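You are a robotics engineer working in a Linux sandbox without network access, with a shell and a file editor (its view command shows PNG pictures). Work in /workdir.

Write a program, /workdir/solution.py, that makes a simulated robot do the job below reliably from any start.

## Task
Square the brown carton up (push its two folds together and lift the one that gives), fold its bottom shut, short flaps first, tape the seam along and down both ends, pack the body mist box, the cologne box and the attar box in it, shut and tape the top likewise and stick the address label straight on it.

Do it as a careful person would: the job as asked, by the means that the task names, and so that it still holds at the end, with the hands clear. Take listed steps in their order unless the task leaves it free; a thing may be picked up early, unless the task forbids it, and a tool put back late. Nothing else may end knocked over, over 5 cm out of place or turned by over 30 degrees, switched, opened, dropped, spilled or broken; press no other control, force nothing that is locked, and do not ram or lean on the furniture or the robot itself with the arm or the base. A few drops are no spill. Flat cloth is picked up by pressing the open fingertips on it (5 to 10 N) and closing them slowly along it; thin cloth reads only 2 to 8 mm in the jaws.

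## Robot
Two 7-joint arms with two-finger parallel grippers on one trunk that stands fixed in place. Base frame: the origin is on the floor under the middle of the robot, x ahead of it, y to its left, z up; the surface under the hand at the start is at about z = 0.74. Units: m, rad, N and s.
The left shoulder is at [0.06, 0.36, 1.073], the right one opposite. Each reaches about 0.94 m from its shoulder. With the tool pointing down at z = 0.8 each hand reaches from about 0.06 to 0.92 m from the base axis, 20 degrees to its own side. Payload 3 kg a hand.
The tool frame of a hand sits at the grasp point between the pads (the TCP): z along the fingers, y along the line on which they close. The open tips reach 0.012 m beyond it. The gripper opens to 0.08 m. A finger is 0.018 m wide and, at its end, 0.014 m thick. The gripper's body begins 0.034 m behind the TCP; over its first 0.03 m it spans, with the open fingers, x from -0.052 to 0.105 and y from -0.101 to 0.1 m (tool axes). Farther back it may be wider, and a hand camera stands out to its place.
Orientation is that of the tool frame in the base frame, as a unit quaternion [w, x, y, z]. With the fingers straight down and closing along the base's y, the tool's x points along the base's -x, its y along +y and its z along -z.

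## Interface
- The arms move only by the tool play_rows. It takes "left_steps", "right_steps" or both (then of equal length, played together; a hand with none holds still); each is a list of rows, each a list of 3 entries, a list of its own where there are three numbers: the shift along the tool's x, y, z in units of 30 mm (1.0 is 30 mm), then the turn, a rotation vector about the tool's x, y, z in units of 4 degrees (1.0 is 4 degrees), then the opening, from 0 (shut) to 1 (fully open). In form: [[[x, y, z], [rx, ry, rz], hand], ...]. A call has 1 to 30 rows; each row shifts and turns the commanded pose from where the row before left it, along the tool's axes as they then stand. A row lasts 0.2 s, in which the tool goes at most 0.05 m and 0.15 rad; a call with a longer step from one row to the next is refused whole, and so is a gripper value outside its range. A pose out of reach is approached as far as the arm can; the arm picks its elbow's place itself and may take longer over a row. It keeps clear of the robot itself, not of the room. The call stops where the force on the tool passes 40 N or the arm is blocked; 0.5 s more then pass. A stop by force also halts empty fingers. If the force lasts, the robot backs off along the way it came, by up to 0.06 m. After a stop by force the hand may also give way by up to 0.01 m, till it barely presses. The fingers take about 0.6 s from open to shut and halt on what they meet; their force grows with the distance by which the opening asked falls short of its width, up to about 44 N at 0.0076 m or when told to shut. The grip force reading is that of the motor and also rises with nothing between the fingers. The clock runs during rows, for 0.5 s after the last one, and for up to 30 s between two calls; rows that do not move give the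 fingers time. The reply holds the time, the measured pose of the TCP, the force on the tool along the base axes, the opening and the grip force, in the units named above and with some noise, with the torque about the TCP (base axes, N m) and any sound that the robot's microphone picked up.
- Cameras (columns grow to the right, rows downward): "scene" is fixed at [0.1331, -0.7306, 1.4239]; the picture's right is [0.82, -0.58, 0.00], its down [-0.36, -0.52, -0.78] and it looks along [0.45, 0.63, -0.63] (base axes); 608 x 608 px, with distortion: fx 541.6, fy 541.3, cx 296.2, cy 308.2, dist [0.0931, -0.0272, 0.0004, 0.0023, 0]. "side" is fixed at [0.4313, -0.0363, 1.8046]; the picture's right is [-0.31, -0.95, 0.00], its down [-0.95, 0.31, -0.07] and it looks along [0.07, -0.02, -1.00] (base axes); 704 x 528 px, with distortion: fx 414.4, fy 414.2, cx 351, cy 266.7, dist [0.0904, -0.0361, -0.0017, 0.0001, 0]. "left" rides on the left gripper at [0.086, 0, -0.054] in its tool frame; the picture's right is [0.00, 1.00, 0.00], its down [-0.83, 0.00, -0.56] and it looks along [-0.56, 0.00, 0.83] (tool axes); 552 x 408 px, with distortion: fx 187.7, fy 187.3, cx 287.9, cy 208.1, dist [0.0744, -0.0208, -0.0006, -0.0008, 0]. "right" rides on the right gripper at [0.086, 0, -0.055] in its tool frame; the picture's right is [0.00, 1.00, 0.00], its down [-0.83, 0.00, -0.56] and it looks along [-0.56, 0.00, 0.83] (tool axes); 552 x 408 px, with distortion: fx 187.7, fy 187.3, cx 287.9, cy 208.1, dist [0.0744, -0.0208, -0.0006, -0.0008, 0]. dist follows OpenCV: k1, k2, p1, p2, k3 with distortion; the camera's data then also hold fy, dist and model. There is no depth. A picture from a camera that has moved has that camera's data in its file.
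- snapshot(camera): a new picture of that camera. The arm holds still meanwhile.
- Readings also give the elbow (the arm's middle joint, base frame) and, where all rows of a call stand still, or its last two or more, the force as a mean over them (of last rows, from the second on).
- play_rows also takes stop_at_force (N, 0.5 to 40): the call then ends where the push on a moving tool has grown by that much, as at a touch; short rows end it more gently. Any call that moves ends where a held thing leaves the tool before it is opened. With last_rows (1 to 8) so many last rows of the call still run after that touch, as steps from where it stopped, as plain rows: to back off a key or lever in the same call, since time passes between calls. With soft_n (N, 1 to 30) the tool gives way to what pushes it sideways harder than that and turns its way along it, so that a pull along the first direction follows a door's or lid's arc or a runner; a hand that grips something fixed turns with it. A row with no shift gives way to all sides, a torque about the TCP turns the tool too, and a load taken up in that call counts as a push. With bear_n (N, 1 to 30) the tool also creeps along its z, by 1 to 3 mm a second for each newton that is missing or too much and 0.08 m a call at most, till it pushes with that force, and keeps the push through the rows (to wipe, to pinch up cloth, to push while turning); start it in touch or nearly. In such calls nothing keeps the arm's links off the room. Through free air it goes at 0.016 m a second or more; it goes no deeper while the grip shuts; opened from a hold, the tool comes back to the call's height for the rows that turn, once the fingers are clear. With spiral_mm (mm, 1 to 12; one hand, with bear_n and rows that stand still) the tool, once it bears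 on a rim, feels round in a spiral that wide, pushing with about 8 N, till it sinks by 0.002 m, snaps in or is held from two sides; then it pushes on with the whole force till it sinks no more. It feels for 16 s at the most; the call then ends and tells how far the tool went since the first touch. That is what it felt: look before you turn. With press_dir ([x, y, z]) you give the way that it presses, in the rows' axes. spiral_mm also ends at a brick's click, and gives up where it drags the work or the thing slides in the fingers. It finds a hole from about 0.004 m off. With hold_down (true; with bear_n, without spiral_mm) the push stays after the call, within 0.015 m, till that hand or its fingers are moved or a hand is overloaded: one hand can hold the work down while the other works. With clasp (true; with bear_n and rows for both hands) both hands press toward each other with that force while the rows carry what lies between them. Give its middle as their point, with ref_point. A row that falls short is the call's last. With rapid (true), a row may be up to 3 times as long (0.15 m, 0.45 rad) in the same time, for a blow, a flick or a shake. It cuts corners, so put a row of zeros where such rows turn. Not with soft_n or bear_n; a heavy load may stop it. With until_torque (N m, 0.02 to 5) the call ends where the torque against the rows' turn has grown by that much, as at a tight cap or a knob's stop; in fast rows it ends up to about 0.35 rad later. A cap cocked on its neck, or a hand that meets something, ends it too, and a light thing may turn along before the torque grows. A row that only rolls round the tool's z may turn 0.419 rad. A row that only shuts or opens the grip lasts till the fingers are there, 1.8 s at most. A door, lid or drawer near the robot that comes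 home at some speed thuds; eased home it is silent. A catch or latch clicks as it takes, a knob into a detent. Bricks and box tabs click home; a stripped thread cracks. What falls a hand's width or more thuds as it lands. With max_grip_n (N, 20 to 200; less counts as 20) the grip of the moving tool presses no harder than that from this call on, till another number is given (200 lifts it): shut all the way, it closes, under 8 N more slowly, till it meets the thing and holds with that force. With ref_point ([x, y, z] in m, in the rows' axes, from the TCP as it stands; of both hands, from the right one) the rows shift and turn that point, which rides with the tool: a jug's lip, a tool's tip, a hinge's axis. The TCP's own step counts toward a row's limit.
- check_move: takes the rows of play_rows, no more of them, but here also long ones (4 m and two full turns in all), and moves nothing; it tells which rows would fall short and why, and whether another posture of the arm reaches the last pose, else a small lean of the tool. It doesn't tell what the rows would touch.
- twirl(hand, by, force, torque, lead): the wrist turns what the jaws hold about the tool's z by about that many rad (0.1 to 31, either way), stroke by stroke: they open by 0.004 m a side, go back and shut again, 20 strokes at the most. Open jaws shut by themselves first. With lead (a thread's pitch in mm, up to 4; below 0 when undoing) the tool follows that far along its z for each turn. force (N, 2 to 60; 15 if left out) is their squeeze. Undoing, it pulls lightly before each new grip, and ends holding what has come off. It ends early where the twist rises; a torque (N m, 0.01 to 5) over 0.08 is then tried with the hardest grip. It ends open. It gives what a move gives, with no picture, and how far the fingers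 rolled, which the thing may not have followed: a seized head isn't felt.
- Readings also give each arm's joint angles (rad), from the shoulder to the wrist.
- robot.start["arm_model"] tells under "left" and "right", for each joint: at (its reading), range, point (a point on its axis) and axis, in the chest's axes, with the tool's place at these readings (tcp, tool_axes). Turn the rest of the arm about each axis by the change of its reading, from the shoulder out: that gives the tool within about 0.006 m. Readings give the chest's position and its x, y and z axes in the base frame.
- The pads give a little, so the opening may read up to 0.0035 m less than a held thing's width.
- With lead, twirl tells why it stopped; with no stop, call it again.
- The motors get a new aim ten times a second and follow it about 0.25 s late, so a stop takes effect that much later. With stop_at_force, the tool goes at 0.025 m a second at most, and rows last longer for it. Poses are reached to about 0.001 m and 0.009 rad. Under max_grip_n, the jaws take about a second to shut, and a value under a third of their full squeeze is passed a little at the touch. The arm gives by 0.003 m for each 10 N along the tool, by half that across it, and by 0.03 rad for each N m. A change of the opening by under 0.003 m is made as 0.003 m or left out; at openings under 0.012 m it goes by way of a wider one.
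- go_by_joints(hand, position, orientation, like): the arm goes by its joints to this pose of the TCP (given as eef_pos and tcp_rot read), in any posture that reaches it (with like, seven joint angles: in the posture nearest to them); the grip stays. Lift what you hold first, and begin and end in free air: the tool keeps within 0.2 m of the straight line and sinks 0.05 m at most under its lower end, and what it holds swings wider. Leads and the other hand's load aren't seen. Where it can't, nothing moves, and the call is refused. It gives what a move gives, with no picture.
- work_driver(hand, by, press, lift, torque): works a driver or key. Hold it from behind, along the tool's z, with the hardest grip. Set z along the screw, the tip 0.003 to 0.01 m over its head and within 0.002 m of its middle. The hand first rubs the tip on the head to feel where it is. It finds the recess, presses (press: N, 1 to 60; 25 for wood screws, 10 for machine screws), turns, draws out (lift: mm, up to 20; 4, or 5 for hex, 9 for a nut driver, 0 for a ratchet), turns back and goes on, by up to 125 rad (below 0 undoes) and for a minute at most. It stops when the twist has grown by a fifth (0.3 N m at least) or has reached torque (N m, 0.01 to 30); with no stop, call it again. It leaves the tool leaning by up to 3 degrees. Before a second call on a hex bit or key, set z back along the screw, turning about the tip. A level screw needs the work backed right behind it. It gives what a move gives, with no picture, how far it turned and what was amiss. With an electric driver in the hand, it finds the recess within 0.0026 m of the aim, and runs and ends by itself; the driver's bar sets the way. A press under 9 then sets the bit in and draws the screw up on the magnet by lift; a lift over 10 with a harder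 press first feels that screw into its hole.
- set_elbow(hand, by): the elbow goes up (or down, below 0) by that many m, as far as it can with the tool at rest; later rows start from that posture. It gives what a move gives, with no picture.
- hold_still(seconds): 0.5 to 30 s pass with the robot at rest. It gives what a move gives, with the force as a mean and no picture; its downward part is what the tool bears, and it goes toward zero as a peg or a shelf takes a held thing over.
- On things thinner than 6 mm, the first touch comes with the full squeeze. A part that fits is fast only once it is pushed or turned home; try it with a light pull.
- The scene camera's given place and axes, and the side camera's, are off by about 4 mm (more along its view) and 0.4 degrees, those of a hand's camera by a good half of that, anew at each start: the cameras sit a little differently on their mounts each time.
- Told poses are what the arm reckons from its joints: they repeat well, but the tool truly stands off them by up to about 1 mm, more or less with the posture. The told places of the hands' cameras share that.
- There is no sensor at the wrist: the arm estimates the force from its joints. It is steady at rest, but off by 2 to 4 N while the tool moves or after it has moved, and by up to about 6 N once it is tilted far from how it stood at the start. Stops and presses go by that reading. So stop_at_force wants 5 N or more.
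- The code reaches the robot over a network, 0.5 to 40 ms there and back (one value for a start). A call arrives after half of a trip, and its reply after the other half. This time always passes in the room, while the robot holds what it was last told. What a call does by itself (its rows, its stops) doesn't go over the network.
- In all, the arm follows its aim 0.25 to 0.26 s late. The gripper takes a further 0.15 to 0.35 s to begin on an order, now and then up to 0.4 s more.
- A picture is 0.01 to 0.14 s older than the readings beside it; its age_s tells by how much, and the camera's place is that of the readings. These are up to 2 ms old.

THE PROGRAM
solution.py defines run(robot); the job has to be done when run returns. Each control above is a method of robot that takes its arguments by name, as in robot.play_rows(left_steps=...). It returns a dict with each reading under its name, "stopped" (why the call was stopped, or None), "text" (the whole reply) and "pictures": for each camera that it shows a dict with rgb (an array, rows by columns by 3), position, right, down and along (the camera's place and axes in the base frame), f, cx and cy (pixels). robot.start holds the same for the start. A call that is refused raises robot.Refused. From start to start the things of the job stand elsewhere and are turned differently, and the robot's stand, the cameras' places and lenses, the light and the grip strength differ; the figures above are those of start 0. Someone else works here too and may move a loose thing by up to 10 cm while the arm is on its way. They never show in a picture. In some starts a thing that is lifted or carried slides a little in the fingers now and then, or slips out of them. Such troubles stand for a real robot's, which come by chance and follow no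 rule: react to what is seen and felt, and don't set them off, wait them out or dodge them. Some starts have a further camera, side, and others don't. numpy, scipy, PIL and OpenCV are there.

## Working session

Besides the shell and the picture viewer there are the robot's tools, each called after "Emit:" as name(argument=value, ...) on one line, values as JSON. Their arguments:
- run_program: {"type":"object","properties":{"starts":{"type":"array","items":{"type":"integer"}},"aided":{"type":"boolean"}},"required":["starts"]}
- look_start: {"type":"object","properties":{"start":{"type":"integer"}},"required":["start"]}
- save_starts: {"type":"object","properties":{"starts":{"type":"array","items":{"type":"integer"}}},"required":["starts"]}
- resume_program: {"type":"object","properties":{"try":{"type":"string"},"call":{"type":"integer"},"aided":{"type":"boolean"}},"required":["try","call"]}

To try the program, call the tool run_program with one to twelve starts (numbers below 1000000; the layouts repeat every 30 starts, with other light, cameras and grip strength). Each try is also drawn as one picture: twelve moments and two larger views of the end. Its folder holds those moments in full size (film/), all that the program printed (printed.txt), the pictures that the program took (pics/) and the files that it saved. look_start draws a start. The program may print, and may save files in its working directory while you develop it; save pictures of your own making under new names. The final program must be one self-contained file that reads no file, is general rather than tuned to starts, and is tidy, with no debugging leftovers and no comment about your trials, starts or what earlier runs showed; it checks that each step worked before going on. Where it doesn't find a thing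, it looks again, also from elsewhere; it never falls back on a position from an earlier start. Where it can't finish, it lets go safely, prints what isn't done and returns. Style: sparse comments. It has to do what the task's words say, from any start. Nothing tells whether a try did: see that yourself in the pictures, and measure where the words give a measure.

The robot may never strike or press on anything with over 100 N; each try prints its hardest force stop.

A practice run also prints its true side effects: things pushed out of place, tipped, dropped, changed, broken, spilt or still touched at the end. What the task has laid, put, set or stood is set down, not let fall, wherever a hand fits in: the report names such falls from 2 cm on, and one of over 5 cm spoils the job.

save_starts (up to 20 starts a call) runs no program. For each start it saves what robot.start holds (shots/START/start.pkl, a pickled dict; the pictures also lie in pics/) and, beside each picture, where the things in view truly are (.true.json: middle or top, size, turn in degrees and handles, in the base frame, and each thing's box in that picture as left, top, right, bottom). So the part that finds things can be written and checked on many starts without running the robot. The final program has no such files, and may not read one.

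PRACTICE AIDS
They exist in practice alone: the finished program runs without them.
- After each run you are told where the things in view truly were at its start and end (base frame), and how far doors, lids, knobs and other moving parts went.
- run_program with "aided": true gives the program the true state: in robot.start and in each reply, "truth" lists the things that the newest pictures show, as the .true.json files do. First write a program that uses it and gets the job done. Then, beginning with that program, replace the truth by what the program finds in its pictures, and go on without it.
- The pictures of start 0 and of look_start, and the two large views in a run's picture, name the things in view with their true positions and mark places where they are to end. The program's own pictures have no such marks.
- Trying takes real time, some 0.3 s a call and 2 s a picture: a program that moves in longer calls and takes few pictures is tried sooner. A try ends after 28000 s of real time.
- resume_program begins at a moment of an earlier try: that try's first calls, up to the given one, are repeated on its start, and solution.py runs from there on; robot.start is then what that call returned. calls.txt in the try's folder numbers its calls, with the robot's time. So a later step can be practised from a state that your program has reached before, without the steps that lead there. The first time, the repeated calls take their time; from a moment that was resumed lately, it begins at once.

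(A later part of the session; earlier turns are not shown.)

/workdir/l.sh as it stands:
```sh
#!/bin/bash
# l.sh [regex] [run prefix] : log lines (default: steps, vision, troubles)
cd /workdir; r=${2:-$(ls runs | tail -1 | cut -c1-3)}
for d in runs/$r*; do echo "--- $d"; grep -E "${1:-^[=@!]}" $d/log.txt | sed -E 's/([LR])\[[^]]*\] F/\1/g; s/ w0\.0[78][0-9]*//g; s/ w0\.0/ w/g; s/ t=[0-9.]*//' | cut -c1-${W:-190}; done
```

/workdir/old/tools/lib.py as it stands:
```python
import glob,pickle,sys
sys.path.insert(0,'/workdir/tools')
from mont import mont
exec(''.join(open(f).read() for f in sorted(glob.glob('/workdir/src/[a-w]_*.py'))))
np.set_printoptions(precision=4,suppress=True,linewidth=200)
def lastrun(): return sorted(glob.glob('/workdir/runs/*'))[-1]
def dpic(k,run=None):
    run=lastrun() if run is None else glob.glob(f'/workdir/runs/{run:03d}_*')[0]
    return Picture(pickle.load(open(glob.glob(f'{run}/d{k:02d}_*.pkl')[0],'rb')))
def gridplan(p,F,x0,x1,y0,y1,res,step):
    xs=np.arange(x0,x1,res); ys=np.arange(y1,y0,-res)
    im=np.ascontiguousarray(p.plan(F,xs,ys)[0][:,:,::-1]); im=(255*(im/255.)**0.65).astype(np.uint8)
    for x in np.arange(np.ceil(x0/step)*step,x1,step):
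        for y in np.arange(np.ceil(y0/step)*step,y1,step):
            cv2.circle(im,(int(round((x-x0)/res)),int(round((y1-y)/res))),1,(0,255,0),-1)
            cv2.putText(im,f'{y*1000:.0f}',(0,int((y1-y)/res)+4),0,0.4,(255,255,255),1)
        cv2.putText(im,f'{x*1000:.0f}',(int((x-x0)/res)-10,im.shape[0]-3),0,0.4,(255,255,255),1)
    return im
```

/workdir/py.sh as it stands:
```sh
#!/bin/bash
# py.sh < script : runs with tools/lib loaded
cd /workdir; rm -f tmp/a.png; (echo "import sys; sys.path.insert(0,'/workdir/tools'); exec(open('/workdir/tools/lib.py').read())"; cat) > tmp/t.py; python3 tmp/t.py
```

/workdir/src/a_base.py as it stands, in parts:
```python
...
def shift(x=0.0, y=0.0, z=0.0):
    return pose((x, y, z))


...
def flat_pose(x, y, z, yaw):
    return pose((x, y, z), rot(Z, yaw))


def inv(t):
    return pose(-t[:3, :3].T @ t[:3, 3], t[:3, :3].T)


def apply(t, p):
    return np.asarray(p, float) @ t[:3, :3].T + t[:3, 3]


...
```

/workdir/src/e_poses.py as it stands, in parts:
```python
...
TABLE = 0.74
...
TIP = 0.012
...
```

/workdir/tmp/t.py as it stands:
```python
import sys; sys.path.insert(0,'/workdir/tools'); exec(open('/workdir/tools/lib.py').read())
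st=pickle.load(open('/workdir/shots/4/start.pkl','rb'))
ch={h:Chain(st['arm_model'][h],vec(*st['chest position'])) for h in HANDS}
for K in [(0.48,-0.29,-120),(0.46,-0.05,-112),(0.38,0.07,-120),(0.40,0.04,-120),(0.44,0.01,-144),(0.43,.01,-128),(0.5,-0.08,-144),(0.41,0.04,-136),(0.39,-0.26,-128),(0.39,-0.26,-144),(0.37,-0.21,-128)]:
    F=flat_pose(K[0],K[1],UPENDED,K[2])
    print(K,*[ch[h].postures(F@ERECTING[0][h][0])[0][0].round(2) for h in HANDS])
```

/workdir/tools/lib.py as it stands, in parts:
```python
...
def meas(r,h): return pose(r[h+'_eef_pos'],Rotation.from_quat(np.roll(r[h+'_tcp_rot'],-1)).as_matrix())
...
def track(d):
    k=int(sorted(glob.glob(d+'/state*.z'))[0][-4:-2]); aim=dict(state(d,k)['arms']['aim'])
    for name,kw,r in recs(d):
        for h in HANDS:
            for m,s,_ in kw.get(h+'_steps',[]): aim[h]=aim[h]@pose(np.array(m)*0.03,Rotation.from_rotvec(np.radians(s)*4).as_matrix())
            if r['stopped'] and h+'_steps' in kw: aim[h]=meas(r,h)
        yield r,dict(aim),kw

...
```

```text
truly, at the start (base frame, m): body mist box middle [0.336, 0.109, 0.758], turned 32.0 degrees; brown carton inside top [0.38, -0.195, 0.813], turned -60.0 degrees; cologne box middle [0.5, 0.031, 0.758], turned -38.0 degrees; attar box middle [0.44, 0.257, 0.758], turned -176.0 degrees; address label middle [0.634, 0.026, 0.815], turned -61.0 degrees; brown carton back top flap middle [0.563, -0.251, 0.751], turned to 0.0 degrees (shut 90.0, open 0.0); brown carton front top flap middle [0.494, -0.13, 0.742], turned to 0.0 degrees (shut 90.0, open 0.0); brown carton back wall middle [0.488, -0.294, 0.751], turned to 178.0 degrees (shut 90.0, open 0.0); brown carton left top flap middle [0.475, -0.106, 0.748], turned to 0.0 degrees (shut 90.0, open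 0.0); brown carton right wall middle [0.504, -0.321, 0.744], turned to 2.0 degrees (shut 90.0, open 0.0); label feeder middle [0.672, 0.046, 0.777], turned -61.0 degrees; brown carton left wall middle [0.404, -0.147, 0.748], turned to 2.0 degrees (shut 90.0, open 0.0); brown carton back bottom flap middle [0.414, -0.337, 0.751], turned to 0.0 degrees (shut 90.0, open 0.0); brown carton right bottom flap middle [0.432, -0.361, 0.744], turned to -0.0 degrees (shut 90.0, open 0.0); brown carton front bottom flap middle [0.344, -0.216, 0.742], turned to 0.0 degrees (shut 90.0, open 0.0); brown carton left bottom flap middle [0.332, -0.188, 0.748], turned to 0.0 degrees (shut 90.0, open 0.0)
truly, at the end (base frame, m): brown carton middle [0.466, 0.032, 0.792], turned -160.0 degrees; body mist box middle [0.389, 0.087, 0.765], turned -161.0 degrees; brown carton inside top [0.441, 0.099, 0.748], turned -160.0 degrees; cologne box middle [0.493, 0.12, 0.765], turned -155.0 degrees; attar box middle [0.436, 0.11, 0.761], turned 19.0 degrees; address label middle [0.634, 0.026, 0.815], turned -61.0 degrees; red tape gun middle [0.253, -0.031, 1.037], turned 11.0 degrees; brown carton back top flap middle [0.429, 0.133, 0.843], turned to 90.3 degrees (shut 90.0, open 0.0); brown carton left top flap middle [0.504, 0.122, 0.839], turned to 90.0 degrees (shut 90.0, open 0.0); brown carton right top flap middle [0.379, 0.077, 0.839], turned to 90.0 degrees (shut 90.0, open 0.0); brown carton front top flap middle [0.454, 0.065, 0.843], turned to 90.3 degrees (shut 90.0, open 0.0); brown carton back wall middle [0.417, 0.167, 0.792], turned to 90.0 degrees (shut 90.0, open 0.0); brown carton left wall middle [0.537, 0.134, 0.792], turned to 90.0 degrees (shut 90.0, open 0.0);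 brown carton right wall middle [0.346, 0.065, 0.792], turned to 90.0 degrees (shut 90.0, open 0.0); brown carton back bottom flap middle [0.429, 0.133, 0.742], turned to 90.0 degrees (shut 90.0, open 0.0); brown carton left bottom flap middle [0.504, 0.122, 0.745], turned to 89.7 degrees (shut 90.0, open 0.0)
truly, parts that move: brown carton back top flap turns from 90 (shut) to 0 (open) degrees: 0 at the start, -78.9 to 90.4 on the way, 90.3 at the end; brown carton front top flap turns from 90 (shut) to 0 (open) degrees: 0 at the start, -80.4 to 90.3 on the way, 90.3 at the end; brown carton back wall turns from 90 (shut) to 0 (open) degrees: 178 at the start, 45 to 178 on the way, 90 at the end; brown carton left top flap turns from 90 (shut) to 0 (open) degrees: 0 at the start, -97.8 to 140.8 on the way, 90 at the end; brown carton right wall turns from 90 (shut) to 0 (open) degrees: 2 at the start, 2 to 135 on the way, 90 at the end; brown carton left wall turns from 90 (shut) to 0 (open) degrees: 2 at the start, 2 to 135 on the way, 90 at the end; brown carton back bottom flap turns from 90 (shut) to 0 (open) degrees: 0 at the start, -1.3 to 90.3 on the way, 90 at the end; brown carton right bottom flap turns from 90 (shut) to 0 (open) degrees: -0 at the start, -0 to 158.1 on the way, 89.7 at the end
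Stopped at 10 shutting and taping the top Failed('a pose was out of reach')

start 24: the program ran to its end; ended at 540 s after 262 calls; force stops 0; side effects: body mist box was let fall 2 cm into its place; picture: runs/043_start24/film.png
truly, at the start (base frame, m): brown carton middle [0.431, -0.185, 0.742], turned -104.0 degrees; body mist box middle [0.354, 0.035, 0.758], turned -152.0 degrees; brown carton inside top [0.388, -0.174, 0.813], turned -104.0 degrees; cologne box middle [0.569, 0.084, 0.758], turned 153.0 degrees; attar box middle [0.359, 0.159, 0.758], turned 115.0 degrees; address label middle [0.606, -0.088, 0.815], turned -70.0 degrees; brown carton back top flap middle [0.481, -0.341, 0.751], turned to 0.0 degrees (shut 90.0, open 0.0); brown carton back wall middle [0.397, -0.32, 0.751], turned to 178.0 degrees (shut 90.0, open 0.0); brown carton front top flap middle [0.515, -0.206, 0.742], turned to 0.0 degrees (shut 90.0, open 0.0); brown carton left top flap middle [0.519, -0.175, 0.748], turned to 0.0 degrees (shut 90.0, open 0.0); brown carton right top flap middle [0.47, -0.37, 0.744], turned to -0.0 degrees (shut 90.0, open 0.0); brown carton left wall middle [0.439, -0.155, 0.748], turned to 2.0 degrees (shut 90.0, open 0.0); brown carton right wall middle [0.39, -0.35, 0.744], turned to 2.0 degrees (shut 90.0, open 0.0); brown carton back bottom flap middle [0.313, -0.299, 0.751], turned to 0.0 degrees (shut 90.0, open 0.0); label feeder middle [0.646, -0.074, 0.777], turned -70.0 degrees; brown carton left bottom flap middle [0.359, -0.135, 0.748], turned to 0.0 degrees (shut 90.0, open 0.0)
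truly, at the end (base frame, m): brown carton middle [0.515, 0.01, 0.792], turned -141.0 degrees; body mist box middle [0.428, 0.035, 0.765], turned -145.0 degrees; brown carton inside top [0.47, 0.065, 0.748], turned -141.0 degrees; cologne box middle [0.7, 0.317, 0.758], turned -3.0 degrees; attar box middle [0.789, 0.19, 0.758], turned -90.0 degrees; address label middle [0.606, -0.088, 0.815], turned -70.0 degrees; brown carton left top flap middle [0.573, 0.149, 0.861], turned to -51.2 degrees (shut 90.0, open 0.0); brown carton left wall middle [0.551, 0.132, 0.792], turned to 92.5 degrees (shut 90.0, open 0.0); brown carton left bottom flap middle [0.522, 0.11, 0.746], turned to 89.9 degrees (shut 90.0, open 0.0); perfume box middle [0.97, 0.554, 0.795], turned -88.0 degrees; brown carton back top flap middle [0.414, 0.143, 0.87], turned to -41.2 degrees (shut 90.0, open 0.0); brown carton back wall middle [0.429, 0.124, 0.792], turned to 87.5 degrees (shut 90.0, open 0.0); brown carton back bottom flap middle [0.452, 0.097, 0.742], turned to 90.2 degrees (shut 90.0, open 0.0); brown carton front top flap middle [0.53, -0.008, 0.87], turned to -40.1 degrees (shut 90.0, open 0.0); perfume box middle [0.97, 0.632, 0.802], turned -92.0 degrees; brown carton front bottom flap middle [0.492, 0.037, 0.742], turned to 90.2 degrees (shut 90.0, open 0.0)
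truly, parts that move: brown carton back top flap turns from 90 (shut) to 0 (open) degrees: 0 at the start, -80.2 to 6.7 on the way, -41.2 at the end; brown carton back wall turns from 90 (shut) to 0 (open) degrees: 178 at the start, 45 to 178 on the way, 87.5 at the end; brown carton front top flap turns from 90 (shut) to 0 (open) degrees: 0 at the start, -78.3 to 4.3 on the way, -40.1 at the end; brown carton left top flap turns from 90 (shut) to 0 (open) degrees: 0 at the start, -97.5 to 0.4 on the way, -51.2 at the end; brown carton right top flap turns from 90 (shut) to 0 (open) degrees: -0 at the start, -97.6 to -0 on the way, -51.2 at the end; brown carton left wall turns from 90 (shut) to 0 (open) degrees: 2 at the start, 2 to 135 on the way, 92.5 at the end; brown carton right wall turns from 90 (shut) to 0 (open) degrees: 2 at the start, 2 to 135 on the way, 92.5 at the end; brown carton back bottom flap turns from 90 (shut) to 0 (open) degrees: 0 at the start, -1.4 to 90.4 on the way, 90.2 at the end
Stopped at 7 packing the cologne box Failed('stopped in row 3 (left hand): the held thing left the tool; the commanded pose is now the me

start 25: the program ran to its end; ended at 93 s after 42 calls; force stops 1, the hardest at 45 N; side effects: none; picture: runs/043_start25/film.png
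truly, at the start (base frame, m): brown carton middle [0.454, -0.103, 0.742], turned -66.0 degrees; body mist box middle [0.377, 0.074, 0.758], turned -92.0 degrees; brown carton inside top [0.414, -0.122, 0.813], turned -66.0 degrees; cologne box middle [0.371, 0.17, 0.758], turned 127.0 degrees; attar box middle [0.496, 0.188, 0.758], turned -136.0 degrees; address label middle [0.635, 0.029, 0.815], turned -50.0 degrees; brown carton back wall middle [0.512, -0.231, 0.751], turned to 178.0 degrees (shut 90.0, open 0.0); brown carton right wall middle [0.525, -0.258, 0.744], turned to 2.0 degrees (shut 90.0, open 0.0); label feeder middle [0.668, 0.056, 0.777], turned -50.0 degrees; brown carton back bottom flap middle [0.434, -0.266, 0.751], turned to 0.0 degrees (shut 90.0, open 0.0); brown carton back top flap middle [0.591, -0.195, 0.751], turned to 0.0 degrees (shut 90.0, open 0.0); brown carton right bottom flap middle [0.45, -0.292, 0.744], turned to -0.0 degrees (shut 90.0, open 0.0); brown carton right top flap middle [0.6, -0.224, 0.744], turned to -0.0 degrees (shut 90.0, open 0.0); brown carton left wall middle [0.442, -0.076, 0.748], turned to 2.0 degrees (shut 90.0, open 0.0); brown carton front bottom flap middle [0.376, -0.139, 0.742], turned to 0.0 degrees (shut 90.0, open 0.0); brown carton front top flap middle [0.533, -0.067, 0.742], turned to 0.0 degrees (shut 90.0, open 0.0)
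truly, at the end (base frame, m): brown carton middle [0.454, -0.103, 0.742], turned -66.0 degrees; body mist box middle [0.82, 0.369, 0.758], turned 0.0 degrees; brown carton inside top [0.414, -0.122, 0.813], turned -66.0 degrees; cologne box middle [0.73, 0.372, 0.758], turned 0.0 degrees; attar box middle [0.468, 0.145, 0.758], turned -138.0 degrees; address label middle [0.635, 0.029, 0.815], turned -50.0 degrees; label feeder middle [0.668, 0.056, 0.777], turned -50.0 degrees; brown carton left top flap middle [0.517, -0.042, 0.748], turned to 0.0 degrees (shut 90.0, open 0.0); brown carton front top flap middle [0.533, -0.067, 0.742], turned to 0.0 degrees (shut 90.0, open 0.0); brown carton left wall middle [0.442, -0.076, 0.748], turned to 2.0 degrees (shut 90.0, open 0.0); brown carton back bottom flap middle [0.434, -0.266, 0.751], turned to 0.0 degrees (shut 90.0, open 0.0); brown carton back wall middle [0.512, -0.231, 0.751], turned to 178.0 degrees (shut 90.0, open 0.0); brown carton right bottom flap middle [0.45, -0.292, 0.744], turned to -0.0 degrees (shut 90.0, open 0.0); brown carton right wall middle [0.525, -0.258, 0.744], turned to 2.0 degrees (shut 90.0, open 0.0); brown carton right top flap middle [0.6, -0.224, 0.744], turned to -0.0 degrees (shut 90.0, open 0.0); brown carton back top flap middle [0.591, -0.195, 0.751], turned to 0.0 degrees (shut 90.0, open 0.0)
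truly, parts that move: brown carton back wall turns from 90 (shut) to 0 (open) degrees: 178 at the start, 178 to 178 on the way, 178 at the end; brown carton right wall turns from 90 (shut) to 0 (open) degrees: 2 at the start, 2 to 2 on the way, 2 at the end; brown carton back bottom flap turns from 90 (shut) to 0 (open) degrees: 0 at the start, 0 to 0 on the way, 0 at the end; brown carton back top flap turns from 90 (shut) to 0 (open) degrees: 0 at the start, 0 to 0 on the way, 0 at the end; brown carton right bottom flap turns from 90 (shut) to 0 (open) degrees: -0 at the start, -0 to -0 on the way, -0 at the end; brown carton right top flap turns from 90 (shut) to 0 (open) degrees: -0 at the start, -0 to -0 on the way, -0 at the end; brown carton left wall turns from 90 (shut) to 0 (open) degrees: 2 at the start, 2 to 2 on the way, 2 at the end; brown carton front bottom flap turns from 90 (shut) to 0 (open) degrees: 0 at the start, 0 to 0 on the way, 0 at the end
Stopped at 1 squaring the carton up Failed('stopped in row 7 (left hand): the force on the tool passed its limit at 45 N (the readings a

start 27: the program ran to its end; ended at 530 s after 258 calls; force stops 0; side effects: wk cologne is still touched; picture: runs/043_start27/film.png
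truly, at the start (base frame, m): brown carton middle [0.42, -0.178, 0.742], turned -66.0 degrees; body mist box middle [0.481, 0.156, 0.758], turned -20.0 degrees; brown carton inside top [0.379, -0.196, 0.813], turned -66.0 degrees; cologne box middle [0.364, 0.192, 0.758], turned -170.0 degrees; attar box middle [0.486, 0.021, 0.758], turned 97.0 degrees; address label middle [0.634, 0.032, 0.815], turned -118.0 degrees; brown carton back top flap middle [0.556, -0.269, 0.751], turned to 0.0 degrees (shut 90.0, open 0.0); label feeder middle [0.672, 0.012, 0.777], turned -118.0 degrees; brown carton right top flap middle [0.565, -0.298, 0.744], turned to -0.0 degrees (shut 90.0, open 0.0); brown carton back wall middle [0.478, -0.305, 0.751], turned to 178.0 degrees (shut 90.0, open 0.0); brown carton right wall middle [0.49, -0.333, 0.744], turned to 2.0 degrees (shut 90.0, open 0.0); brown carton front top flap middle [0.498, -0.142, 0.742], turned to 0.0 degrees (shut 90.0, open 0.0); brown carton left top flap middle [0.482, -0.116, 0.748], turned to 0.0 degrees (shut 90.0, open 0.0); carton leaflet middle [0.869, -0.384, 0.873], turned -86.0 degrees; brown carton left wall middle [0.407, -0.15, 0.748], turned to 2.0 degrees (shut 90.0, open 0.0); brown carton back bottom flap middle [0.399, -0.341, 0.751], turned to 0.0 degrees (shut 90.0, open 0.0)
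truly, at the end (base frame, m): brown carton middle [0.567, 0.081, 0.792], turned -134.0 degrees; body mist box middle [0.475, 0.097, 0.765], turned 41.0 degrees; brown carton inside top [0.515, 0.131, 0.748], turned -134.0 degrees; cologne box middle [0.782, 0.371, 0.769], turned -1.0 degrees; attar box middle [0.759, 0.221, 0.758], turned -90.0 degrees; address label middle [0.634, 0.032, 0.815], turned -118.0 degrees; brown carton left top flap middle [0.608, 0.225, 0.861], turned to -51.4 degrees (shut 90.0, open 0.0); brown carton left wall middle [0.588, 0.206, 0.792], turned to 92.2 degrees (shut 90.0, open 0.0); brown carton left bottom flap middle [0.562, 0.181, 0.746], turned to 89.9 degrees (shut 90.0, open 0.0); brown carton back bottom flap middle [0.493, 0.16, 0.742], turned to 90.2 degrees (shut 90.0, open 0.0); brown carton back wall middle [0.468, 0.184, 0.792], turned to 87.8 degrees (shut 90.0, open 0.0); brown carton front bottom flap middle [0.541, 0.105, 0.742], turned to 90.2 degrees (shut 90.0, open 0.0); brown carton back top flap middle [0.451, 0.201, 0.87], turned to -40.7 degrees (shut 90.0, open 0.0); brown carton front top flap middle [0.584, 0.064, 0.87], turned to -40.9 degrees (shut 90.0, open 0.0); perfume box middle [1.02, 0.604, 0.795], turned -88.0 degrees; label feeder middle [0.672, 0.012, 0.777], turned -118.0 degrees
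truly, parts that move: brown carton back top flap turns from 90 (shut) to 0 (open) degrees: 0 at the start, -79.4 to 7.4 on the way, -40.7 at the end; brown carton right top flap turns from 90 (shut) to 0 (open) degrees: -0 at the start, -98.6 to -0 on the way, -51.8 at the end; brown carton back wall turns from 90 (shut) to 0 (open) degrees: 178 at the start, 45 to 178 on the way, 87.8 at the end; brown carton right wall turns from 90 (shut) to 0 (open) degrees: 2 at the start, 2 to 135 on the way, 92.2 at the end; brown carton front top flap turns from 90 (shut) to 0 (open) degrees: 0 at the start, -79.5 to 4.1 on the way, -40.9 at the end; brown carton left top flap turns from 90 (shut) to 0 (open) degrees: 0 at the start, -98 to 0.4 on the way, -51.4 at the end; brown carton left wall turns from 90 (shut) to 0 (open) degrees: 2 at the start, 2 to 135 on the way, 92.2 at the end; brown carton back bottom flap turns from 90 (shut) to 0 (open) degrees: 0 at the start, -1.4 to 90.4 on the way, 90.2 at the end
Stopped at 7 packing the cologne box Failed('the fingers missed what they were to take')

start 28: the program ran to its end; ended at 164 s after 81 calls; force stops 0; side effects: none; picture: runs/043_start28/film.png
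truly, at the start (base frame, m): brown carton middle [0.577, -0.218, 0.742], turned -106.0 degrees; body mist box middle [0.639, -0.031, 0.758], turned 97.0 degrees; brown carton inside top [0.534, -0.206, 0.813], turned -106.0 degrees; cologne box middle [0.586, 0.174, 0.758], turned 45.0 degrees; attar box middle [0.462, 0.038, 0.758], turned 43.0 degrees; address label middle [0.76, -0.007, 0.815], turned -102.0 degrees; brown carton back bottom flap middle [0.455, -0.328, 0.751], turned to 0.0 degrees (shut 90.0, open 0.0); brown carton front bottom flap middle [0.494, -0.194, 0.742], turned to 0.0 degrees (shut 90.0, open 0.0); brown carton right bottom flap middle [0.451, -0.359, 0.744], turned to -0.0 degrees (shut 90.0, open 0.0); brown carton left bottom flap middle [0.506, -0.166, 0.748], turned to 0.0 degrees (shut 90.0, open 0.0); brown carton back wall middle [0.538, -0.352, 0.751], turned to 178.0 degrees (shut 90.0, open 0.0); brown carton right wall middle [0.53, -0.382, 0.744], turned to 2.0 degrees (shut 90.0, open 0.0); brown carton left wall middle [0.585, -0.189, 0.748], turned to 2.0 degrees (shut 90.0, open 0.0); brown carton back top flap middle [0.621, -0.376, 0.751], turned to 0.0 degrees (shut 90.0, open 0.0); brown carton front top flap middle [0.66, -0.242, 0.742], turned to 0.0 degrees (shut 90.0, open 0.0); brown carton right top flap middle [0.609, -0.404, 0.744], turned to -0.0 degrees (shut 90.0, open 0.0)
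truly, at the end (base frame, m): brown carton middle [0.575, -0.223, 0.742], turned -106.0 degrees; body mist box middle [0.82, 0.311, 0.758], turned 0.0 degrees; brown carton inside top [0.532, -0.211, 0.813], turned -106.0 degrees; cologne box middle [0.519, 0.309, 0.758], turned 135.0 degrees; attar box middle [0.791, 0.19, 0.758], turned -90.0 degrees; address label middle [0.76, -0.007, 0.815], turned -102.0 degrees; brown carton back top flap middle [0.62, -0.381, 0.751], turned to 0.0 degrees (shut 90.0, open 0.0)
truly, parts that move: brown carton back bottom flap turns from 90 (shut) to 0 (open) degrees: 0 at the start, 0 to 0 on the way, 0 at the end; brown carton front bottom flap turns from 90 (shut) to 0 (open) degrees: 0 at the start, 0 to 0 on the way, 0 at the end; brown carton right bottom flap turns from 90 (shut) to 0 (open) degrees: -0 at the start, -0 to -0 on the way, -0 at the end; brown carton left bottom flap turns from 90 (shut) to 0 (open) degrees: 0 at the start, 0 to 0 on the way, 0 at the end; brown carton back wall turns from 90 (shut) to 0 (open) degrees: 178 at the start, 178 to 178 on the way, 178 at the end; brown carton right wall turns from 90 (shut) to 0 (open) degrees: 2 at the start, 2 to 2 on the way, 2 at the end; brown carton left wall turns from 90 (shut) to 0 (open) degrees: 2 at the start, 2 to 2 on the way, 2 at the end; brown carton back top flap turns from 90 (shut) to 0 (open) degrees: 0 at the start, 0 to 0 on the way, 0 at the end
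Stopped at 2 folding the short bottom flaps Failed('the carton does not stand as it should')

start 29: the program ran to its end; ended at 161 s after 81 calls; force stops 0; side effects: none; picture: runs/043_start29/film.png
truly, at the start (base frame, m): brown carton middle [0.495, -0.19, 0.742], turned -90.0 degrees; body mist box middle [0.433, -0.021, 0.758], turned 74.0 degrees; brown carton inside top [0.45, -0.19, 0.813], turned -90.0 degrees; cologne box middle [0.574, -0.021, 0.758], turned 150.0 degrees; attar box middle [0.436, 0.154, 0.758], turned 40.0 degrees; address label middle [0.688, -0.06, 0.815], turned -90.0 degrees; brown carton back top flap middle [0.581, -0.33, 0.751], turned to 0.0 degrees (shut 90.0, open 0.0); brown carton back wall middle [0.495, -0.33, 0.751], turned to 178.0 degrees (shut 90.0, open 0.0); brown carton right top flap middle [0.577, -0.36, 0.744], turned to -0.0 degrees (shut 90.0, open 0.0); brown carton right wall middle [0.495, -0.36, 0.744], turned to 2.0 degrees (shut 90.0, open 0.0); brown carton front top flap middle [0.581, -0.19, 0.742], turned to 0.0 degrees (shut 90.0, open 0.0); brown carton left top flap middle [0.577, -0.16, 0.748], turned to 0.0 degrees (shut 90.0, open 0.0); label feeder middle [0.731, -0.06, 0.777], turned -90.0 degrees; brown carton back bottom flap middle [0.409, -0.33, 0.751], turned to 0.0 degrees (shut 90.0, open 0.0); brown carton left wall middle [0.495, -0.16, 0.748], turned to 2.0 degrees (shut 90.0, open 0.0); brown carton right bottom flap middle [0.413, -0.36, 0.744], turned to -0.0 degrees (shut 90.0, open 0.0)
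truly, at the end (base frame, m): brown carton middle [0.495, -0.194, 0.742], turned -90.0 degrees; body mist box middle [0.82, 0.311, 0.758], turned 0.0 degrees; brown carton inside top [0.45, -0.194, 0.813], turned -90.0 degrees; cologne box middle [0.731, 0.311, 0.758], turned 180.0 degrees; attar box middle [0.428, 0.309, 0.758], turned -45.0 degrees; address label middle [0.688, -0.06, 0.815], turned -90.0 degrees
truly, parts that move: brown carton back top flap turns from 90 (shut) to 0 (open) degrees: 0 at the start, 0 to 0 on the way, 0 at the end; brown carton back wall turns from 90 (shut) to 0 (open) degrees: 178 at the start, 178 to 178 on the way, 178 at the end; brown carton right top flap turns from 90 (shut) to 0 (open) degrees: -0 at the start, -0 to -0 on the way, -0 at the end; brown carton right wall turns from 90 (shut) to 0 (open) degrees: 2 at the start, 2 to 2 on the way, 2 at the end; brown carton front top flap turns from 90 (shut) to 0 (open) degrees: 0 at the start, 0 to 0 on the way, 0 at the end; brown carton left top flap turns from 90 (shut) to 0 (open) degrees: 0 at the start, 0 to 0 on the way, 0 at the end; brown carton back bottom flap turns from 90 (shut) to 0 (open) degrees: 0 at the start, 0 to 0 on the way, 0 at the end; brown carton left wall turns from 90 (shut) to 0 (open) degrees: 2 at the start, 2 to 2 on the way, 2 at the end
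Stopped at 2 folding the short bottom flaps Failed('the carton does not stand as it should')

start 4: the program ran to its end; ended at 102 s after 45 calls; force stops 0; side effects: none; picture: runs/043_start4/film.png
truly, at the start (base frame, m): brown carton middle [0.492, -0.206, 0.742], turned -82.0 degrees; body mist box middle [0.388, 0.175, 0.758], turned -53.0 degrees; brown carton inside top [0.448, -0.212, 0.813], turned -82.0 degrees; cologne box middle [0.43, 0.029, 0.758], turned 114.0 degrees; attar box middle [0.596, 0.15, 0.758], turned -88.0 degrees; address label middle [0.607, 0.028, 0.815], turned -112.0 degrees; brown carton back top flap middle [0.596, -0.333, 0.751], turned to 0.0 degrees (shut 90.0, open 0.0); brown carton back wall middle [0.511, -0.345, 0.751], turned to 178.0 degrees (shut 90.0, open 0.0); brown carton right top flap middle [0.597, -0.363, 0.744], turned to -0.0 degrees (shut 90.0, open 0.0); brown carton right wall middle [0.515, -0.375, 0.744], turned to 2.0 degrees (shut 90.0, open 0.0); brown carton back bottom flap middle [0.425, -0.356, 0.751], turned to 0.0 degrees (shut 90.0, open 0.0); brown carton front top flap middle [0.578, -0.194, 0.742], turned to 0.0 degrees (shut 90.0, open 0.0); brown carton right bottom flap middle [0.433, -0.386, 0.744], turned to -0.0 degrees (shut 90.0, open 0.0); brown carton left top flap middle [0.57, -0.165, 0.748], turned to 0.0 degrees (shut 90.0, open 0.0); brown carton left wall middle [0.488, -0.176, 0.748], turned to 2.0 degrees (shut 90.0, open 0.0); label feeder middle [0.647, 0.012, 0.777], turned -112.0 degrees
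truly, at the end (base frame, m): brown carton middle [0.492, -0.206, 0.742], turned -82.0 degrees; body mist box middle [0.82, 0.371, 0.758], turned -180.0 degrees; brown carton inside top [0.448, -0.212, 0.813], turned -82.0 degrees; cologne box middle [0.7, 0.371, 0.758], turned -180.0 degrees; attar box middle [0.598, 0.148, 0.758], turned -88.0 degrees; address label middle [0.607, 0.028, 0.815], turned -112.0 degrees; label feeder middle [0.647, 0.012, 0.777], turned -112.0 degrees; brown carton back wall middle [0.511, -0.345, 0.751], turned to 178.0 degrees (shut 90.0, open 0.0); brown carton right wall middle [0.515, -0.375, 0.744], turned to 2.0 degrees (shut 90.0, open 0.0); brown carton right bottom flap middle [0.433, -0.386, 0.744], turned to -0.0 degrees (shut 90.0, open 0.0); brown carton back bottom flap middle [0.425, -0.356, 0.751], turned to 0.0 degrees (shut 90.0, open 0.0); brown carton right top flap middle [0.597, -0.363, 0.744], turned to -0.0 degrees (shut 90.0, open 0.0); brown carton back top flap middle [0.596, -0.333, 0.751], turned to 0.0 degrees (shut 90.0, open 0.0); red tape gun middle [0.61, -0.58, 0.769], turned 23.0 degrees; brown carton left top flap middle [0.57, -0.165, 0.748], turned to 0.0 degrees (shut 90.0, open 0.0); brown carton front bottom flap middle [0.407, -0.218, 0.742], turned to 0.0 degrees (shut 90.0, open 0.0)
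truly, parts that move: brown carton back top flap turns from 90 (shut) to 0 (open) degrees: 0 at the start, 0 to 0 on the way, 0 at the end; brown carton back wall turns from 90 (shut) to 0 (open) degrees: 178 at the start, 178 to 178 on the way, 178 at the end; brown carton right top flap turns from 90 (shut) to 0 (open) degrees: -0 at the start, -0 to -0 on the way, -0 at the end; brown carton right wall turns from 90 (shut) to 0 (open) degrees: 2 at the start, 2 to 2 on the way, 2 at the end; brown carton back bottom flap turns from 90 (shut) to 0 (open) degrees: 0 at the start, 0 to 0 on the way, 0 at the end; brown carton front top flap turns from 90 (shut) to 0 (open) degrees: 0 at the start, 0 to 0 on the way, 0 at the end; brown carton right bottom flap turns from 90 (shut) to 0 (open) degrees: -0 at the start, -0 to -0 on the way, -0 at the end; brown carton left top flap turns from 90 (shut) to 0 (open) degrees: 0 at the start, 0 to 0 on the way, 0 at the end
Stopped at 1 squaring the carton up Failed('stopped in row 3 (left hand): the held thing left the tool; the commanded pose is now the me

start 7: the program ran to its end; ended at 198 s after 93 calls; force stops 0; side effects: none; picture: runs/043_start7/film.png
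truly, at the start (base frame, m): brown carton middle [0.372, -0.231, 0.742], turned -66.0 degrees; body mist box middle [0.273, -0.051, 0.758], turned -86.0 degrees; brown carton inside top [0.331, -0.25, 0.813], turned -66.0 degrees; cologne box middle [0.4, 0.021, 0.758], turned -27.0 degrees; attar box middle [0.437, 0.181, 0.758], turned -83.0 degrees; address label middle [0.6, -0.041, 0.815], turned -88.0 degrees; label feeder middle [0.643, -0.039, 0.777], turned -88.0 degrees; brown carton back top flap middle [0.507, -0.324, 0.751], turned to 0.0 degrees (shut 90.0, open 0.0); brown carton back wall middle [0.429, -0.359, 0.751], turned to 178.0 degrees (shut 90.0, open 0.0); brown carton right bottom flap middle [0.366, -0.42, 0.744], turned to -0.0 degrees (shut 90.0, open 0.0); brown carton back bottom flap middle [0.35, -0.394, 0.751], turned to 0.0 degrees (shut 90.0, open 0.0); brown carton left top flap middle [0.435, -0.17, 0.748], turned to 0.0 degrees (shut 90.0, open 0.0); red tape gun middle [0.546, -0.638, 0.769], turned 15.0 degrees; brown carton front top flap middle [0.45, -0.196, 0.742], turned to 0.0 degrees (shut 90.0, open 0.0); brown carton left wall middle [0.359, -0.204, 0.748], turned to 2.0 degrees (shut 90.0, open 0.0); brown carton front bottom flap middle [0.293, -0.267, 0.742], turned to 0.0 degrees (shut 90.0, open 0.0)
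truly, at the end (base frame, m): brown carton middle [0.396, -0.189, 0.742], turned -80.0 degrees; body mist box middle [0.82, 0.31, 0.758], turned 0.0 degrees; brown carton inside top [0.352, -0.196, 0.813], turned -80.0 degrees; cologne box middle [0.7, 0.308, 0.758], turned -180.0 degrees; attar box middle [0.789, 0.19, 0.758], turned 90.0 degrees; address label middle [0.6, -0.041, 0.815], turned -88.0 degrees
truly, parts that move: brown carton back top flap turns from 90 (shut) to 0 (open) degrees: 0 at the start, 0 to 0 on the way, 0 at the end; brown carton back wall turns from 90 (shut) to 0 (open) degrees: 178 at the start, 178 to 178 on the way, 178 at the end; brown carton right bottom flap turns from 90 (shut) to 0 (open) degrees: -0 at the start, -0 to -0 on the way, -0 at the end; brown carton back bottom flap turns from 90 (shut) to 0 (open) degrees: 0 at the start, 0 to 0 on the way, 0 at the end; brown carton left top flap turns from 90 (shut) to 0 (open) degrees: 0 at the start, 0 to 0.5 on the way, 0.4 at the end; brown carton front top flap turns from 90 (shut) to 0 (open) degrees: 0 at the start, 0 to 0 on the way, 0 at the end; brown carton left wall turns from 90 (shut) to 0 (open) degrees: 2 at the start, 2 to 2 on the way, 2 at the end; brown carton front bottom flap turns from 90 (shut) to 0 (open) degrees: 0 at the start, 0 to 0 on the way, 0 at the end
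Stopped at 2 folding the short bottom flaps Failed('the carton does not stand as it should')

start 14: the program ran to its end; ended at 40 s after 17 calls; force stops 1, the hardest at 46 N; side effects: none; picture: runs/043_start14/film.png
truly, at the start (base frame, m): brown carton middle [0.479, -0.077, 0.742], turned -96.0 degrees; body mist box middle [0.333, 0.146, 0.758], turned 177.0 degrees; brown carton inside top [0.434, -0.072, 0.813], turned -96.0 degrees; cologne box middle [0.485, 0.117, 0.758], turned -125.0 degrees; attar box middle [0.475, 0.289, 0.758], turned 69.0 degrees; address label middle [0.616, 0.124, 0.815], turned -64.0 degrees; brown carton back wall middle [0.463, -0.216, 0.751], turned to 178.0 degrees (shut 90.0, open 0.0); brown carton back top flap middle [0.549, -0.225, 0.751], turned to 0.0 degrees (shut 90.0, open 0.0); brown carton right wall middle [0.46, -0.246, 0.744], turned to 2.0 degrees (shut 90.0, open 0.0); brown carton back bottom flap middle [0.377, -0.206, 0.751], turned to 0.0 degrees (shut 90.0, open 0.0); brown carton right top flap middle [0.542, -0.255, 0.744], turned to -0.0 degrees (shut 90.0, open 0.0); brown carton right bottom flap middle [0.378, -0.236, 0.744], turned to -0.0 degrees (shut 90.0, open 0.0); brown carton left wall middle [0.482, -0.047, 0.748], turned to 2.0 degrees (shut 90.0, open 0.0); brown carton front top flap middle [0.564, -0.086, 0.742], turned to 0.0 degrees (shut 90.0, open 0.0); brown carton left top flap middle [0.564, -0.056, 0.748], turned to 0.0 degrees (shut 90.0, open 0.0); brown carton front bottom flap middle [0.393, -0.067, 0.742], turned to 0.0 degrees (shut 90.0, open 0.0)
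truly, at the end (base frame, m): brown carton middle [0.479, -0.077, 0.742], turned -96.0 degrees; body mist box middle [0.405, 0.196, 0.758], turned 176.0 degrees; brown carton inside top [0.434, -0.072, 0.813], turned -96.0 degrees; cologne box middle [0.485, 0.117, 0.758], turned -125.0 degrees; attar box middle [0.475, 0.289, 0.758], turned 69.0 degrees; address label middle [0.616, 0.124, 0.815], turned -64.0 degrees; brown carton left bottom flap middle [0.4, -0.038, 0.748], turned to 0.0 degrees (shut 90.0, open 0.0); brown carton front bottom flap middle [0.393, -0.067, 0.742], turned to 0.0 degrees (shut 90.0, open 0.0); brown carton left wall middle [0.482, -0.047, 0.748], turned to 2.0 degrees (shut 90.0, open 0.0); brown carton back wall middle [0.463, -0.216, 0.751], turned to 178.0 degrees (shut 90.0, open 0.0); brown carton right wall middle [0.46, -0.246, 0.744], turned to 2.0 degrees (shut 90.0, open 0.0); brown carton right top flap middle [0.542, -0.255, 0.744], turned to -0.0 degrees (shut 90.0, open 0.0); brown carton back top flap middle [0.549, -0.225, 0.751], turned to 0.0 degrees (shut 90.0, open 0.0); brown carton right bottom flap middle [0.378, -0.236, 0.744], turned to -0.0 degrees (shut 90.0, open 0.0); brown carton back bottom flap middle [0.377, -0.206, 0.751], turned to 0.0 degrees (shut 90.0, open 0.0); brown carton left top flap middle [0.564, -0.056, 0.748], turned to 0.0 degrees (shut 90.0, open 0.0)
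truly, parts that move: brown carton back wall turns from 90 (shut) to 0 (open) degrees: 178 at the start, 178 to 178 on the way, 178 at the end; brown carton back top flap turns from 90 (shut) to 0 (open) degrees: 0 at the start, 0 to 0 on the way, 0 at the end; brown carton right wall turns from 90 (shut) to 0 (open) degrees: 2 at the start, 2 to 2 on the way, 2 at the end; brown carton back bottom flap turns from 90 (shut) to 0 (open) degrees: 0 at the start, 0 to 0 on the way, 0 at the end; brown carton right top flap turns from 90 (shut) to 0 (open) degrees: -0 at the start, -0 to -0 on the way, -0 at the end; brown carton right bottom flap turns from 90 (shut) to 0 (open) degrees: -0 at the start, -0 to -0 on the way, -0 at the end; brown carton left wall turns from 90 (shut) to 0 (open) degrees: 2 at the start, 2 to 2 on the way, 2 at the end; brown carton front top flap turns from 90 (shut) to 0 (open) degrees: 0 at the start, 0 to 0 on the way, 0 at the end
Stopped at 1 squaring the carton up Failed('stopped in row 8 (left hand): the force on the tool passed its limit at 46 N (the readings a
```

```bash
cd /workdir
for s in 20 25 14; do W=170 ./l.sh '.' 043_start$s | tail -9; done
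```

```text
#27 hover.take_box L[0,0,0] 
#28 hover.take_box L[-1,-1,0] 
pic 8 hover.take_box left 
@see cologne box s0.70 1.00 0.06 0.12 0.35 (0.558,0.024,3) err 1,-0,-0.5
#30 take.take_box L[-2,-2,-2] | cologn=[586,103,758]y-85t0
#31 take.take_box L[-2,-2,-1] w301 
!FAILED the fingers missed what they were to take ['erect', 'lay_out', 'make_room', 'take_box']
pic 9 fail scene 
!STOP 1 KeyError(Failed('the fingers missed what they were to take'))
#37 hover.take_box L[-2,1,-1] 
#38 hover.take_box L[-1,0,2] 
#39 hover.take_box L[-2,1,0] 
pic 9 hover.take_box left 
@see attar box s0.74 0.77 0.12 0.12 0.10 (0.496,0.187,-46) err -0,-1,-0.2
!#41 take.take_box L[-3,0,1] w698 stopped in row 7 (left hand): the force on the tool passed its limit at 45 N (the readings are from after the stop); the commanded pose 
!FAILED stopped in row 7 (left hand): the force on the tool passed its limit at 45 N (the readings are from  ['erect', 'lay_out', 'make_room', 'take_box', 'take', 'move']
pic 10 fail scene 
!STOP 1 KeyError(Failed('stopped in row 7 (left hand): the force on the tool passed its limit at 45 N (the r
#12 hover.take_box L[0,1,-1] 
#13 hover.take_box L[0,0,-3] 
#14 hover.take_box L[-1,1,-1] 
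pic 7 hover.take_box left 
@see body mist box s0.65 0.94 0.90 0.07 0.28 (0.333,0.146,-93) err -0,-0,0.1
!#16 take.take_box L[-1,0,-1] w699 stopped in row 8 (left hand): the force on the tool passed its limit at 46 N (the readings are from after the stop); the commanded pose
!FAILED stopped in row 8 (left hand): the force on the tool passed its limit at 46 N (the readings are from  ['erect', 'lay_out', 'make_room', 'take_box', 'take', 'move']
pic 8 fail scene 
!STOP 1 KeyError(Failed('stopped in row 8 (left hand): the force on the tool passed its limit at 46 N (the r
```

```bash
cd /workdir && for s in 22 24 '4' 27; do W=200 ./l.sh '.' 043_start$s | tail -8 | grep -v "^pic\|STOP"; done
```

```text
#42 take.take_box L[0,2,1] 
#43 take.take_box L[0,2,1] w507 
#44 take.take_box L[0,2,-1] w507 | attar =[311,83,773]y-91t0
#45 put.make_room L[-1,2,-2] w507 | attar =[310,83,874]y-91t0
!#46 put.make_room L[-1,2,2] w3 heard: thud stopped in row 23 (left hand): the held thing left the tool; the commanded pose is now the measured one | attar =[799,286,758]y89t0
!FAILED stopped in row 23 (left hand): the held thing left the tool; the commanded pose is now the measured  ['erect', 'lay_out', 'make_room', 'put', 'reach', 'travel', 'move']
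@see cologne box s0.68 1.00 0.10 0.96 0.39 (0.701,0.312,-90) err 1,1,0.0
#258 take.take_box L[0,-1,1] w699 
#259 take.take_box L[0,-1,2] w509 
#260 take.take_box L[1,0,-1] w509 | cologn=[699,311,773]y0t0
!#261 pack L[1,0,-1] w414 stopped in row 3 (left hand): the held thing left the tool; the commanded pose is now the measured one | cologn=[700,317,758]y-3t0
!FAILED stopped in row 3 (left hand): the held thing left the tool; the commanded pose is now the measured o ['pack', 'reach', 'rise', 'move']
@see attar box s0.72 0.73 0.18 0.15 0.27 (0.596,0.150,1) err -0,-0,-0.6
#41 take.take_box L[-1,1,0] 
#42 take.take_box L[-1,0,4] w54 | attar =[596,148,758]y-89t0
#43 take.take_box L[-1,0,0] w54 | attar =[596,148,772]y-89t0
!#44 put.make_room L[0,1,0] w446 stopped in row 3 (left hand): the held thing left the tool; the commanded pose is now the measured one | attar =[598,148,758]y-88t0
!FAILED stopped in row 3 (left hand): the held thing left the tool; the commanded pose is now the measured o ['erect', 'lay_out', 'make_room', 'put', 'reach', 'rise', 'move']
#254 hover.take_box L[3,-1,1] 
@see cologne box s0.67 0.99 0.86 0.96 0.10 (0.729,0.341,-90) err 0,-1,-0.4
#256 take.take_box L[1,1,20] | cologn=[797,371,758]y-1t0
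#257 take.take_box L[-4,0,25] w296 | cologn=[782,371,769]y-1t34
!FAILED the fingers missed what they were to take ['pack', 'take_box']
```

```bash
cd /workdir && for s in 28 29 7 23 24 27; do W=170 ./l.sh '@see flat|^#[0-9]* erect' 043_start$s | awk '/@see/{l=$0;n=0;next} /^---/{print;next} {if(n==0)print l; n++; if(n<=7 && n>=3)print}' ; done
```

```text
--- runs/043_start28
@see flat carton s0.90 0.81 (0.557,-0.286,-106) err -1,-1,0.2
#60 erect L[1,10,4] w499 R[-2,-7,0] w499 
#61 erect L[0,2,2] w499 R[-1,0,-1] w499 
#62 erect L[-1,1,3] w499 R[-1,0,-1] w499 
#63 erect L[-2,0,1] w499 R[-2,-4,-1] w499 
#64 erect L[0,0,2] w499 R[-1,-4,-1] w499 
--- runs/043_start29
@see flat carton s0.89 0.86 (0.496,-0.260,-90) err 1,-0,0.2
#59 erect L[0,9,2] w5 R[1,-10,1] w5 
#60 erect L[-1,-1,2] w5 R[1,-1,1] w5 
#61 erect L[-1,0,0] w5 R[0,0,0] w5 
#62 erect L[1,0,0] w5 R[3,-4,-2] w5 
#63 erect L[1,0,-1] w5 R[2,-2,-4] w5 
--- runs/043_start7
@see flat carton s0.91 0.74 (0.407,-0.253,-80) err 0,-2,-0.4
#70 erect L[-3,12,2] w498 R[1,-14,-1] w499 | carton=[395,-184,742]y-80t0
#71 erect L[-2,0,0] w498 R[-1,-1,0] w499 | carton=[396,-189,742]y-80t0
#72 erect L[1,-1,-2] w498 R[0,0,-1] w499 
#73 erect L[5,-3,1] w498 R[0,-2,-5] w499 
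#74 erect L[6,-2,2] w498 R[0,-1,-4] w499 
--- runs/043_start23
@see flat carton s0.91 0.87 (0.448,-0.212,-98) err 1,-1,0.8
#67 erect L[2,10,2] w498 R[-1,-13,0] w501 
#68 erect L[2,11,2] w498 R[-2,-11,-1] w501 | rw=25
#69 erect L[2,3,-4] w498 R[-1,-5,0] w501 | rw=49
#70 erect L[-2,6,-6] w501 R[0,-10,-2] w501 | rw=135
#71 erect L[-1,4,-5] w498 R[2,-7,-2] w501 
--- runs/043_start24
@see flat carton s0.89 0.87 (0.400,-0.250,-90) err -3,0,1.0
#69 erect L[1,8,2] w498 R[2,-8,-1] w502 | carton=[403,-180,742]y-90t0
#70 erect L[1,10,1] w498 R[1,-8,0] w502 | rw=25
#71 erect L[1,3,-1] w498 R[-1,-2,0] w502 | carton=[496,-8,919]y-90t17 rw=48
#72 erect L[-1,4,-4] w498 R[-1,-4,0] w502 | carton=[533,3,926]y-90t46 rw=135
#73 erect L[-2,3,-2] w498 R[-1,-4,0] w502 | carton=[458,4,985]y-136t83
--- runs/043_start27
@see flat carton s0.91 0.78 (0.451,-0.172,-80) err -1,-1,0.0
#67 erect L[0,0,1] w498 R[-1,-1,0] w5 
#68 erect L[-2,12,0] w498 R[2,-11,0] w5 
#69 erect L[-2,12,-1] w498 R[2,-10,2] w5 | rw=26
#70 erect L[3,3,0] w498 R[0,-4,0] w5 | carton=[514,27,932]y-88t18 rw=49
#71 erect L[1,9,2] w498 R[1,-6,-1] w5 | carton=[532,3,926]y-90t46 rw=135
```

```bash
cd /workdir && ./py.sh <<'E'
for d in sorted(glob.glob('runs/043_*')+glob.glob('runs/03[78]_*')):
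    rows=[(r,a,kw) for r,a,kw in track(d) if r['where']=='erect']
    k=[i for i,(r,a,kw) in enumerate(rows) if a[R][2,3]<0.76]
    if not k: continue
    print(d)
    for r,a,kw in rows[k[-1]-1:k[-1]+2]:
        T={t['name'].replace('brown carton ',''):t for t in r['truth']}
        F=flat_pose(*T['brown carton']['centre'][:2],TABLE,T['brown carton']['yaw'])@shift(0.07)
        c=lambda t:(apply(inv(F)@t,(-0.009,0,TIP))*1000).round(1)
        print('  ',r['call'],len(kw['left_steps']),'L',c(a[L]),c(meas(r,L)),'R',c(a[R]),c(meas(r,R)),'F',r['left_wrist_force'],r['right_wrist_force'],[T[n]['now'] for n in ('right wall','left wall') if n in T])
E
grep -n "def \|squeeze" old/x_erect.py | head; grep -n -i -B2 -A12 "for .*squeez\|gives" old/x_erect.py | head -50
```

```text
runs/037_start0Traceback (most recent call last):
  File "/workdir/tmp/t.py", line 9, in <module>
    F=flat_pose(*T['brown carton']['centre'][:2],TABLE,T['brown carton']['yaw'])@shift(0.07)
                 ~^^^^^^^^^^^^^^^^
KeyError: 'brown carton'
grep: old/x_erect.py: No such file or directory
grep: old/x_erect.py: No such file or directory
```

```bash
cd /workdir && ls old old/* | head -30 | tr '\n' ' '; ./py.sh <<'E'
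for d in sorted(glob.glob('runs/043_*')+glob.glob('runs/03[78]_*')):
    T={}; rows=[]
    for r,a,kw in track(d):
        T.update({t['name'].replace('brown carton ',''):t for t in r.get('truth') or []})
        if r['where']=='erect': rows.append((r,a,kw,dict(T)))
    k=[i for i,(r,a,kw,T) in enumerate(rows) if a[R][2,3]<0.762]
    if not k: continue
    print(d)
    for r,a,kw,T in rows[k[-1]:k[-1]+2]:
        F=flat_pose(*T['brown carton']['centre'][:2],TABLE,T['brown carton']['yaw'])@shift(0.07)
        c=lambda t:(apply(inv(F)@t,(-0.009,0,TIP))*1000).round(1)[::2]
        print('  ',r['call'],'L',c(a[L]),c(meas(r,L)),'R',c(a[R]),c(meas(r,R)),'F',(F[:3,:3].T@r['left_wrist_force']).round()[::2],(F[:3,:3].T@r['right_wrist_force']).round()[::2],T['right wall']['now'])
E
```

```text
old: src tools  old/src: a_base.py b_arms.py c_cam.py d_kin.py dev.py x0.py x1.py x_erect.py x_label.py x_pack.py x_steps.py  old/tools: dry.py lib.py mont.py truth.py runs/037_start0
   72 L [-164.9    3.5] [-168.7    3.5] R [166.1   8.5] [170.    8.7] F [-12.  -1.] [11. -0.] 2.0
   73 L [-164.9    3.5] [-168.5    3.4] R [153.5  63.2] [157.   64.1] F [-12.  -2.] [10.  1.] 25.5
runs/037_start13
   67 L [-165.6    3.5] [-168.8    2.9] R [165.4   8.5] [170.1   9.1] F [-14.  -2.] [11.  1.] 2.0
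   68 L [-165.6    3.5] [-168.9    2.9] R [152.7  63.2] [156.8  64.8] F [-14.  -2.] [9. 2.] 25.6
runs/037_start8
   59 L [-166.7    3.5] [-171.2    2.7] R [164.3   8.5] [168.6   8.8] F [-10.  -0.] [10.  1.] 2.0
   60 L [-166.7    3.5] [-171.1    2.7] R [151.6  63.2] [155.4  63.7] F [-11.   0.] [10.  3.] 25.3
runs/043_start23
   67 L [-165.6    3.5] [-169.     3.1] R [165.4   8.5] [169.3   9.1] F [-10.   2.] [13. -0.] 2.1
   68 L [-165.6    3.5] [-169.4    3. ] R [152.8  63.2] [155.9  64.1] F [-11.   2.] [11. -1.] 25.4
runs/043_start24
   69 L [-166.1    3.5] [-169.6    2.5] R [164.9   8.5] [169.3   8.9] F [-8.  2.] [ 8. -1.] 2.0
   70 L [-166.1    3.5] [-169.8    2.5] R [152.3  63.2] [156.2  63.7] F [-10.   1.] [8. 0.] 25.3
runs/043_start27
   68 L [-166.1    3.5] [-169.1    2.8] R [164.9   8.5] [169.1   9.3] F [-12.  -0.] [11. -0.] 2.0
   69 L [-166.1    3.5] [-169.2    2.8] R [152.3  63.2] [156.1  64.4] F [-12.  -1.] [10.  2.] 25.5
runs/043_start28
   60 L [-164.8    3.5] [-168.7    3.8] R [166.2   8.5] [169.9  10.1] F [-10.   4.] [7. 0.] 2.0
   61 L [-164.8    3.5] [-165.3    3.9] R [153.5  63.2] [154.4  64.4] F [-2.  2.] [ 1. -1.] 2.0
runs/043_start29
   59 L [-165.7    3.5] [-169.5    2.9] R [165.3   8.5] [169.8  10.6] F [-9.  2.] [10.  1.] 2.0
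   60 L [-165.7    3.5] [-166.     3.6] R [152.6  63.2] [153.7  64.6] F [1. 2.] [1. 1.] 2.0
runs/043_start7
   70 L [-165.9    3.5] [-169.9    2.6] R [165.1   8.5] [169.5  10.6] F [-12.   2.] [14. -1.] 2.0
   71 L [-171.     3.5] [-170.5    3.8] R [147.3  63.2] [146.8  64.8] F [ 0. -0.] [ 1. -0.] 2.0
```

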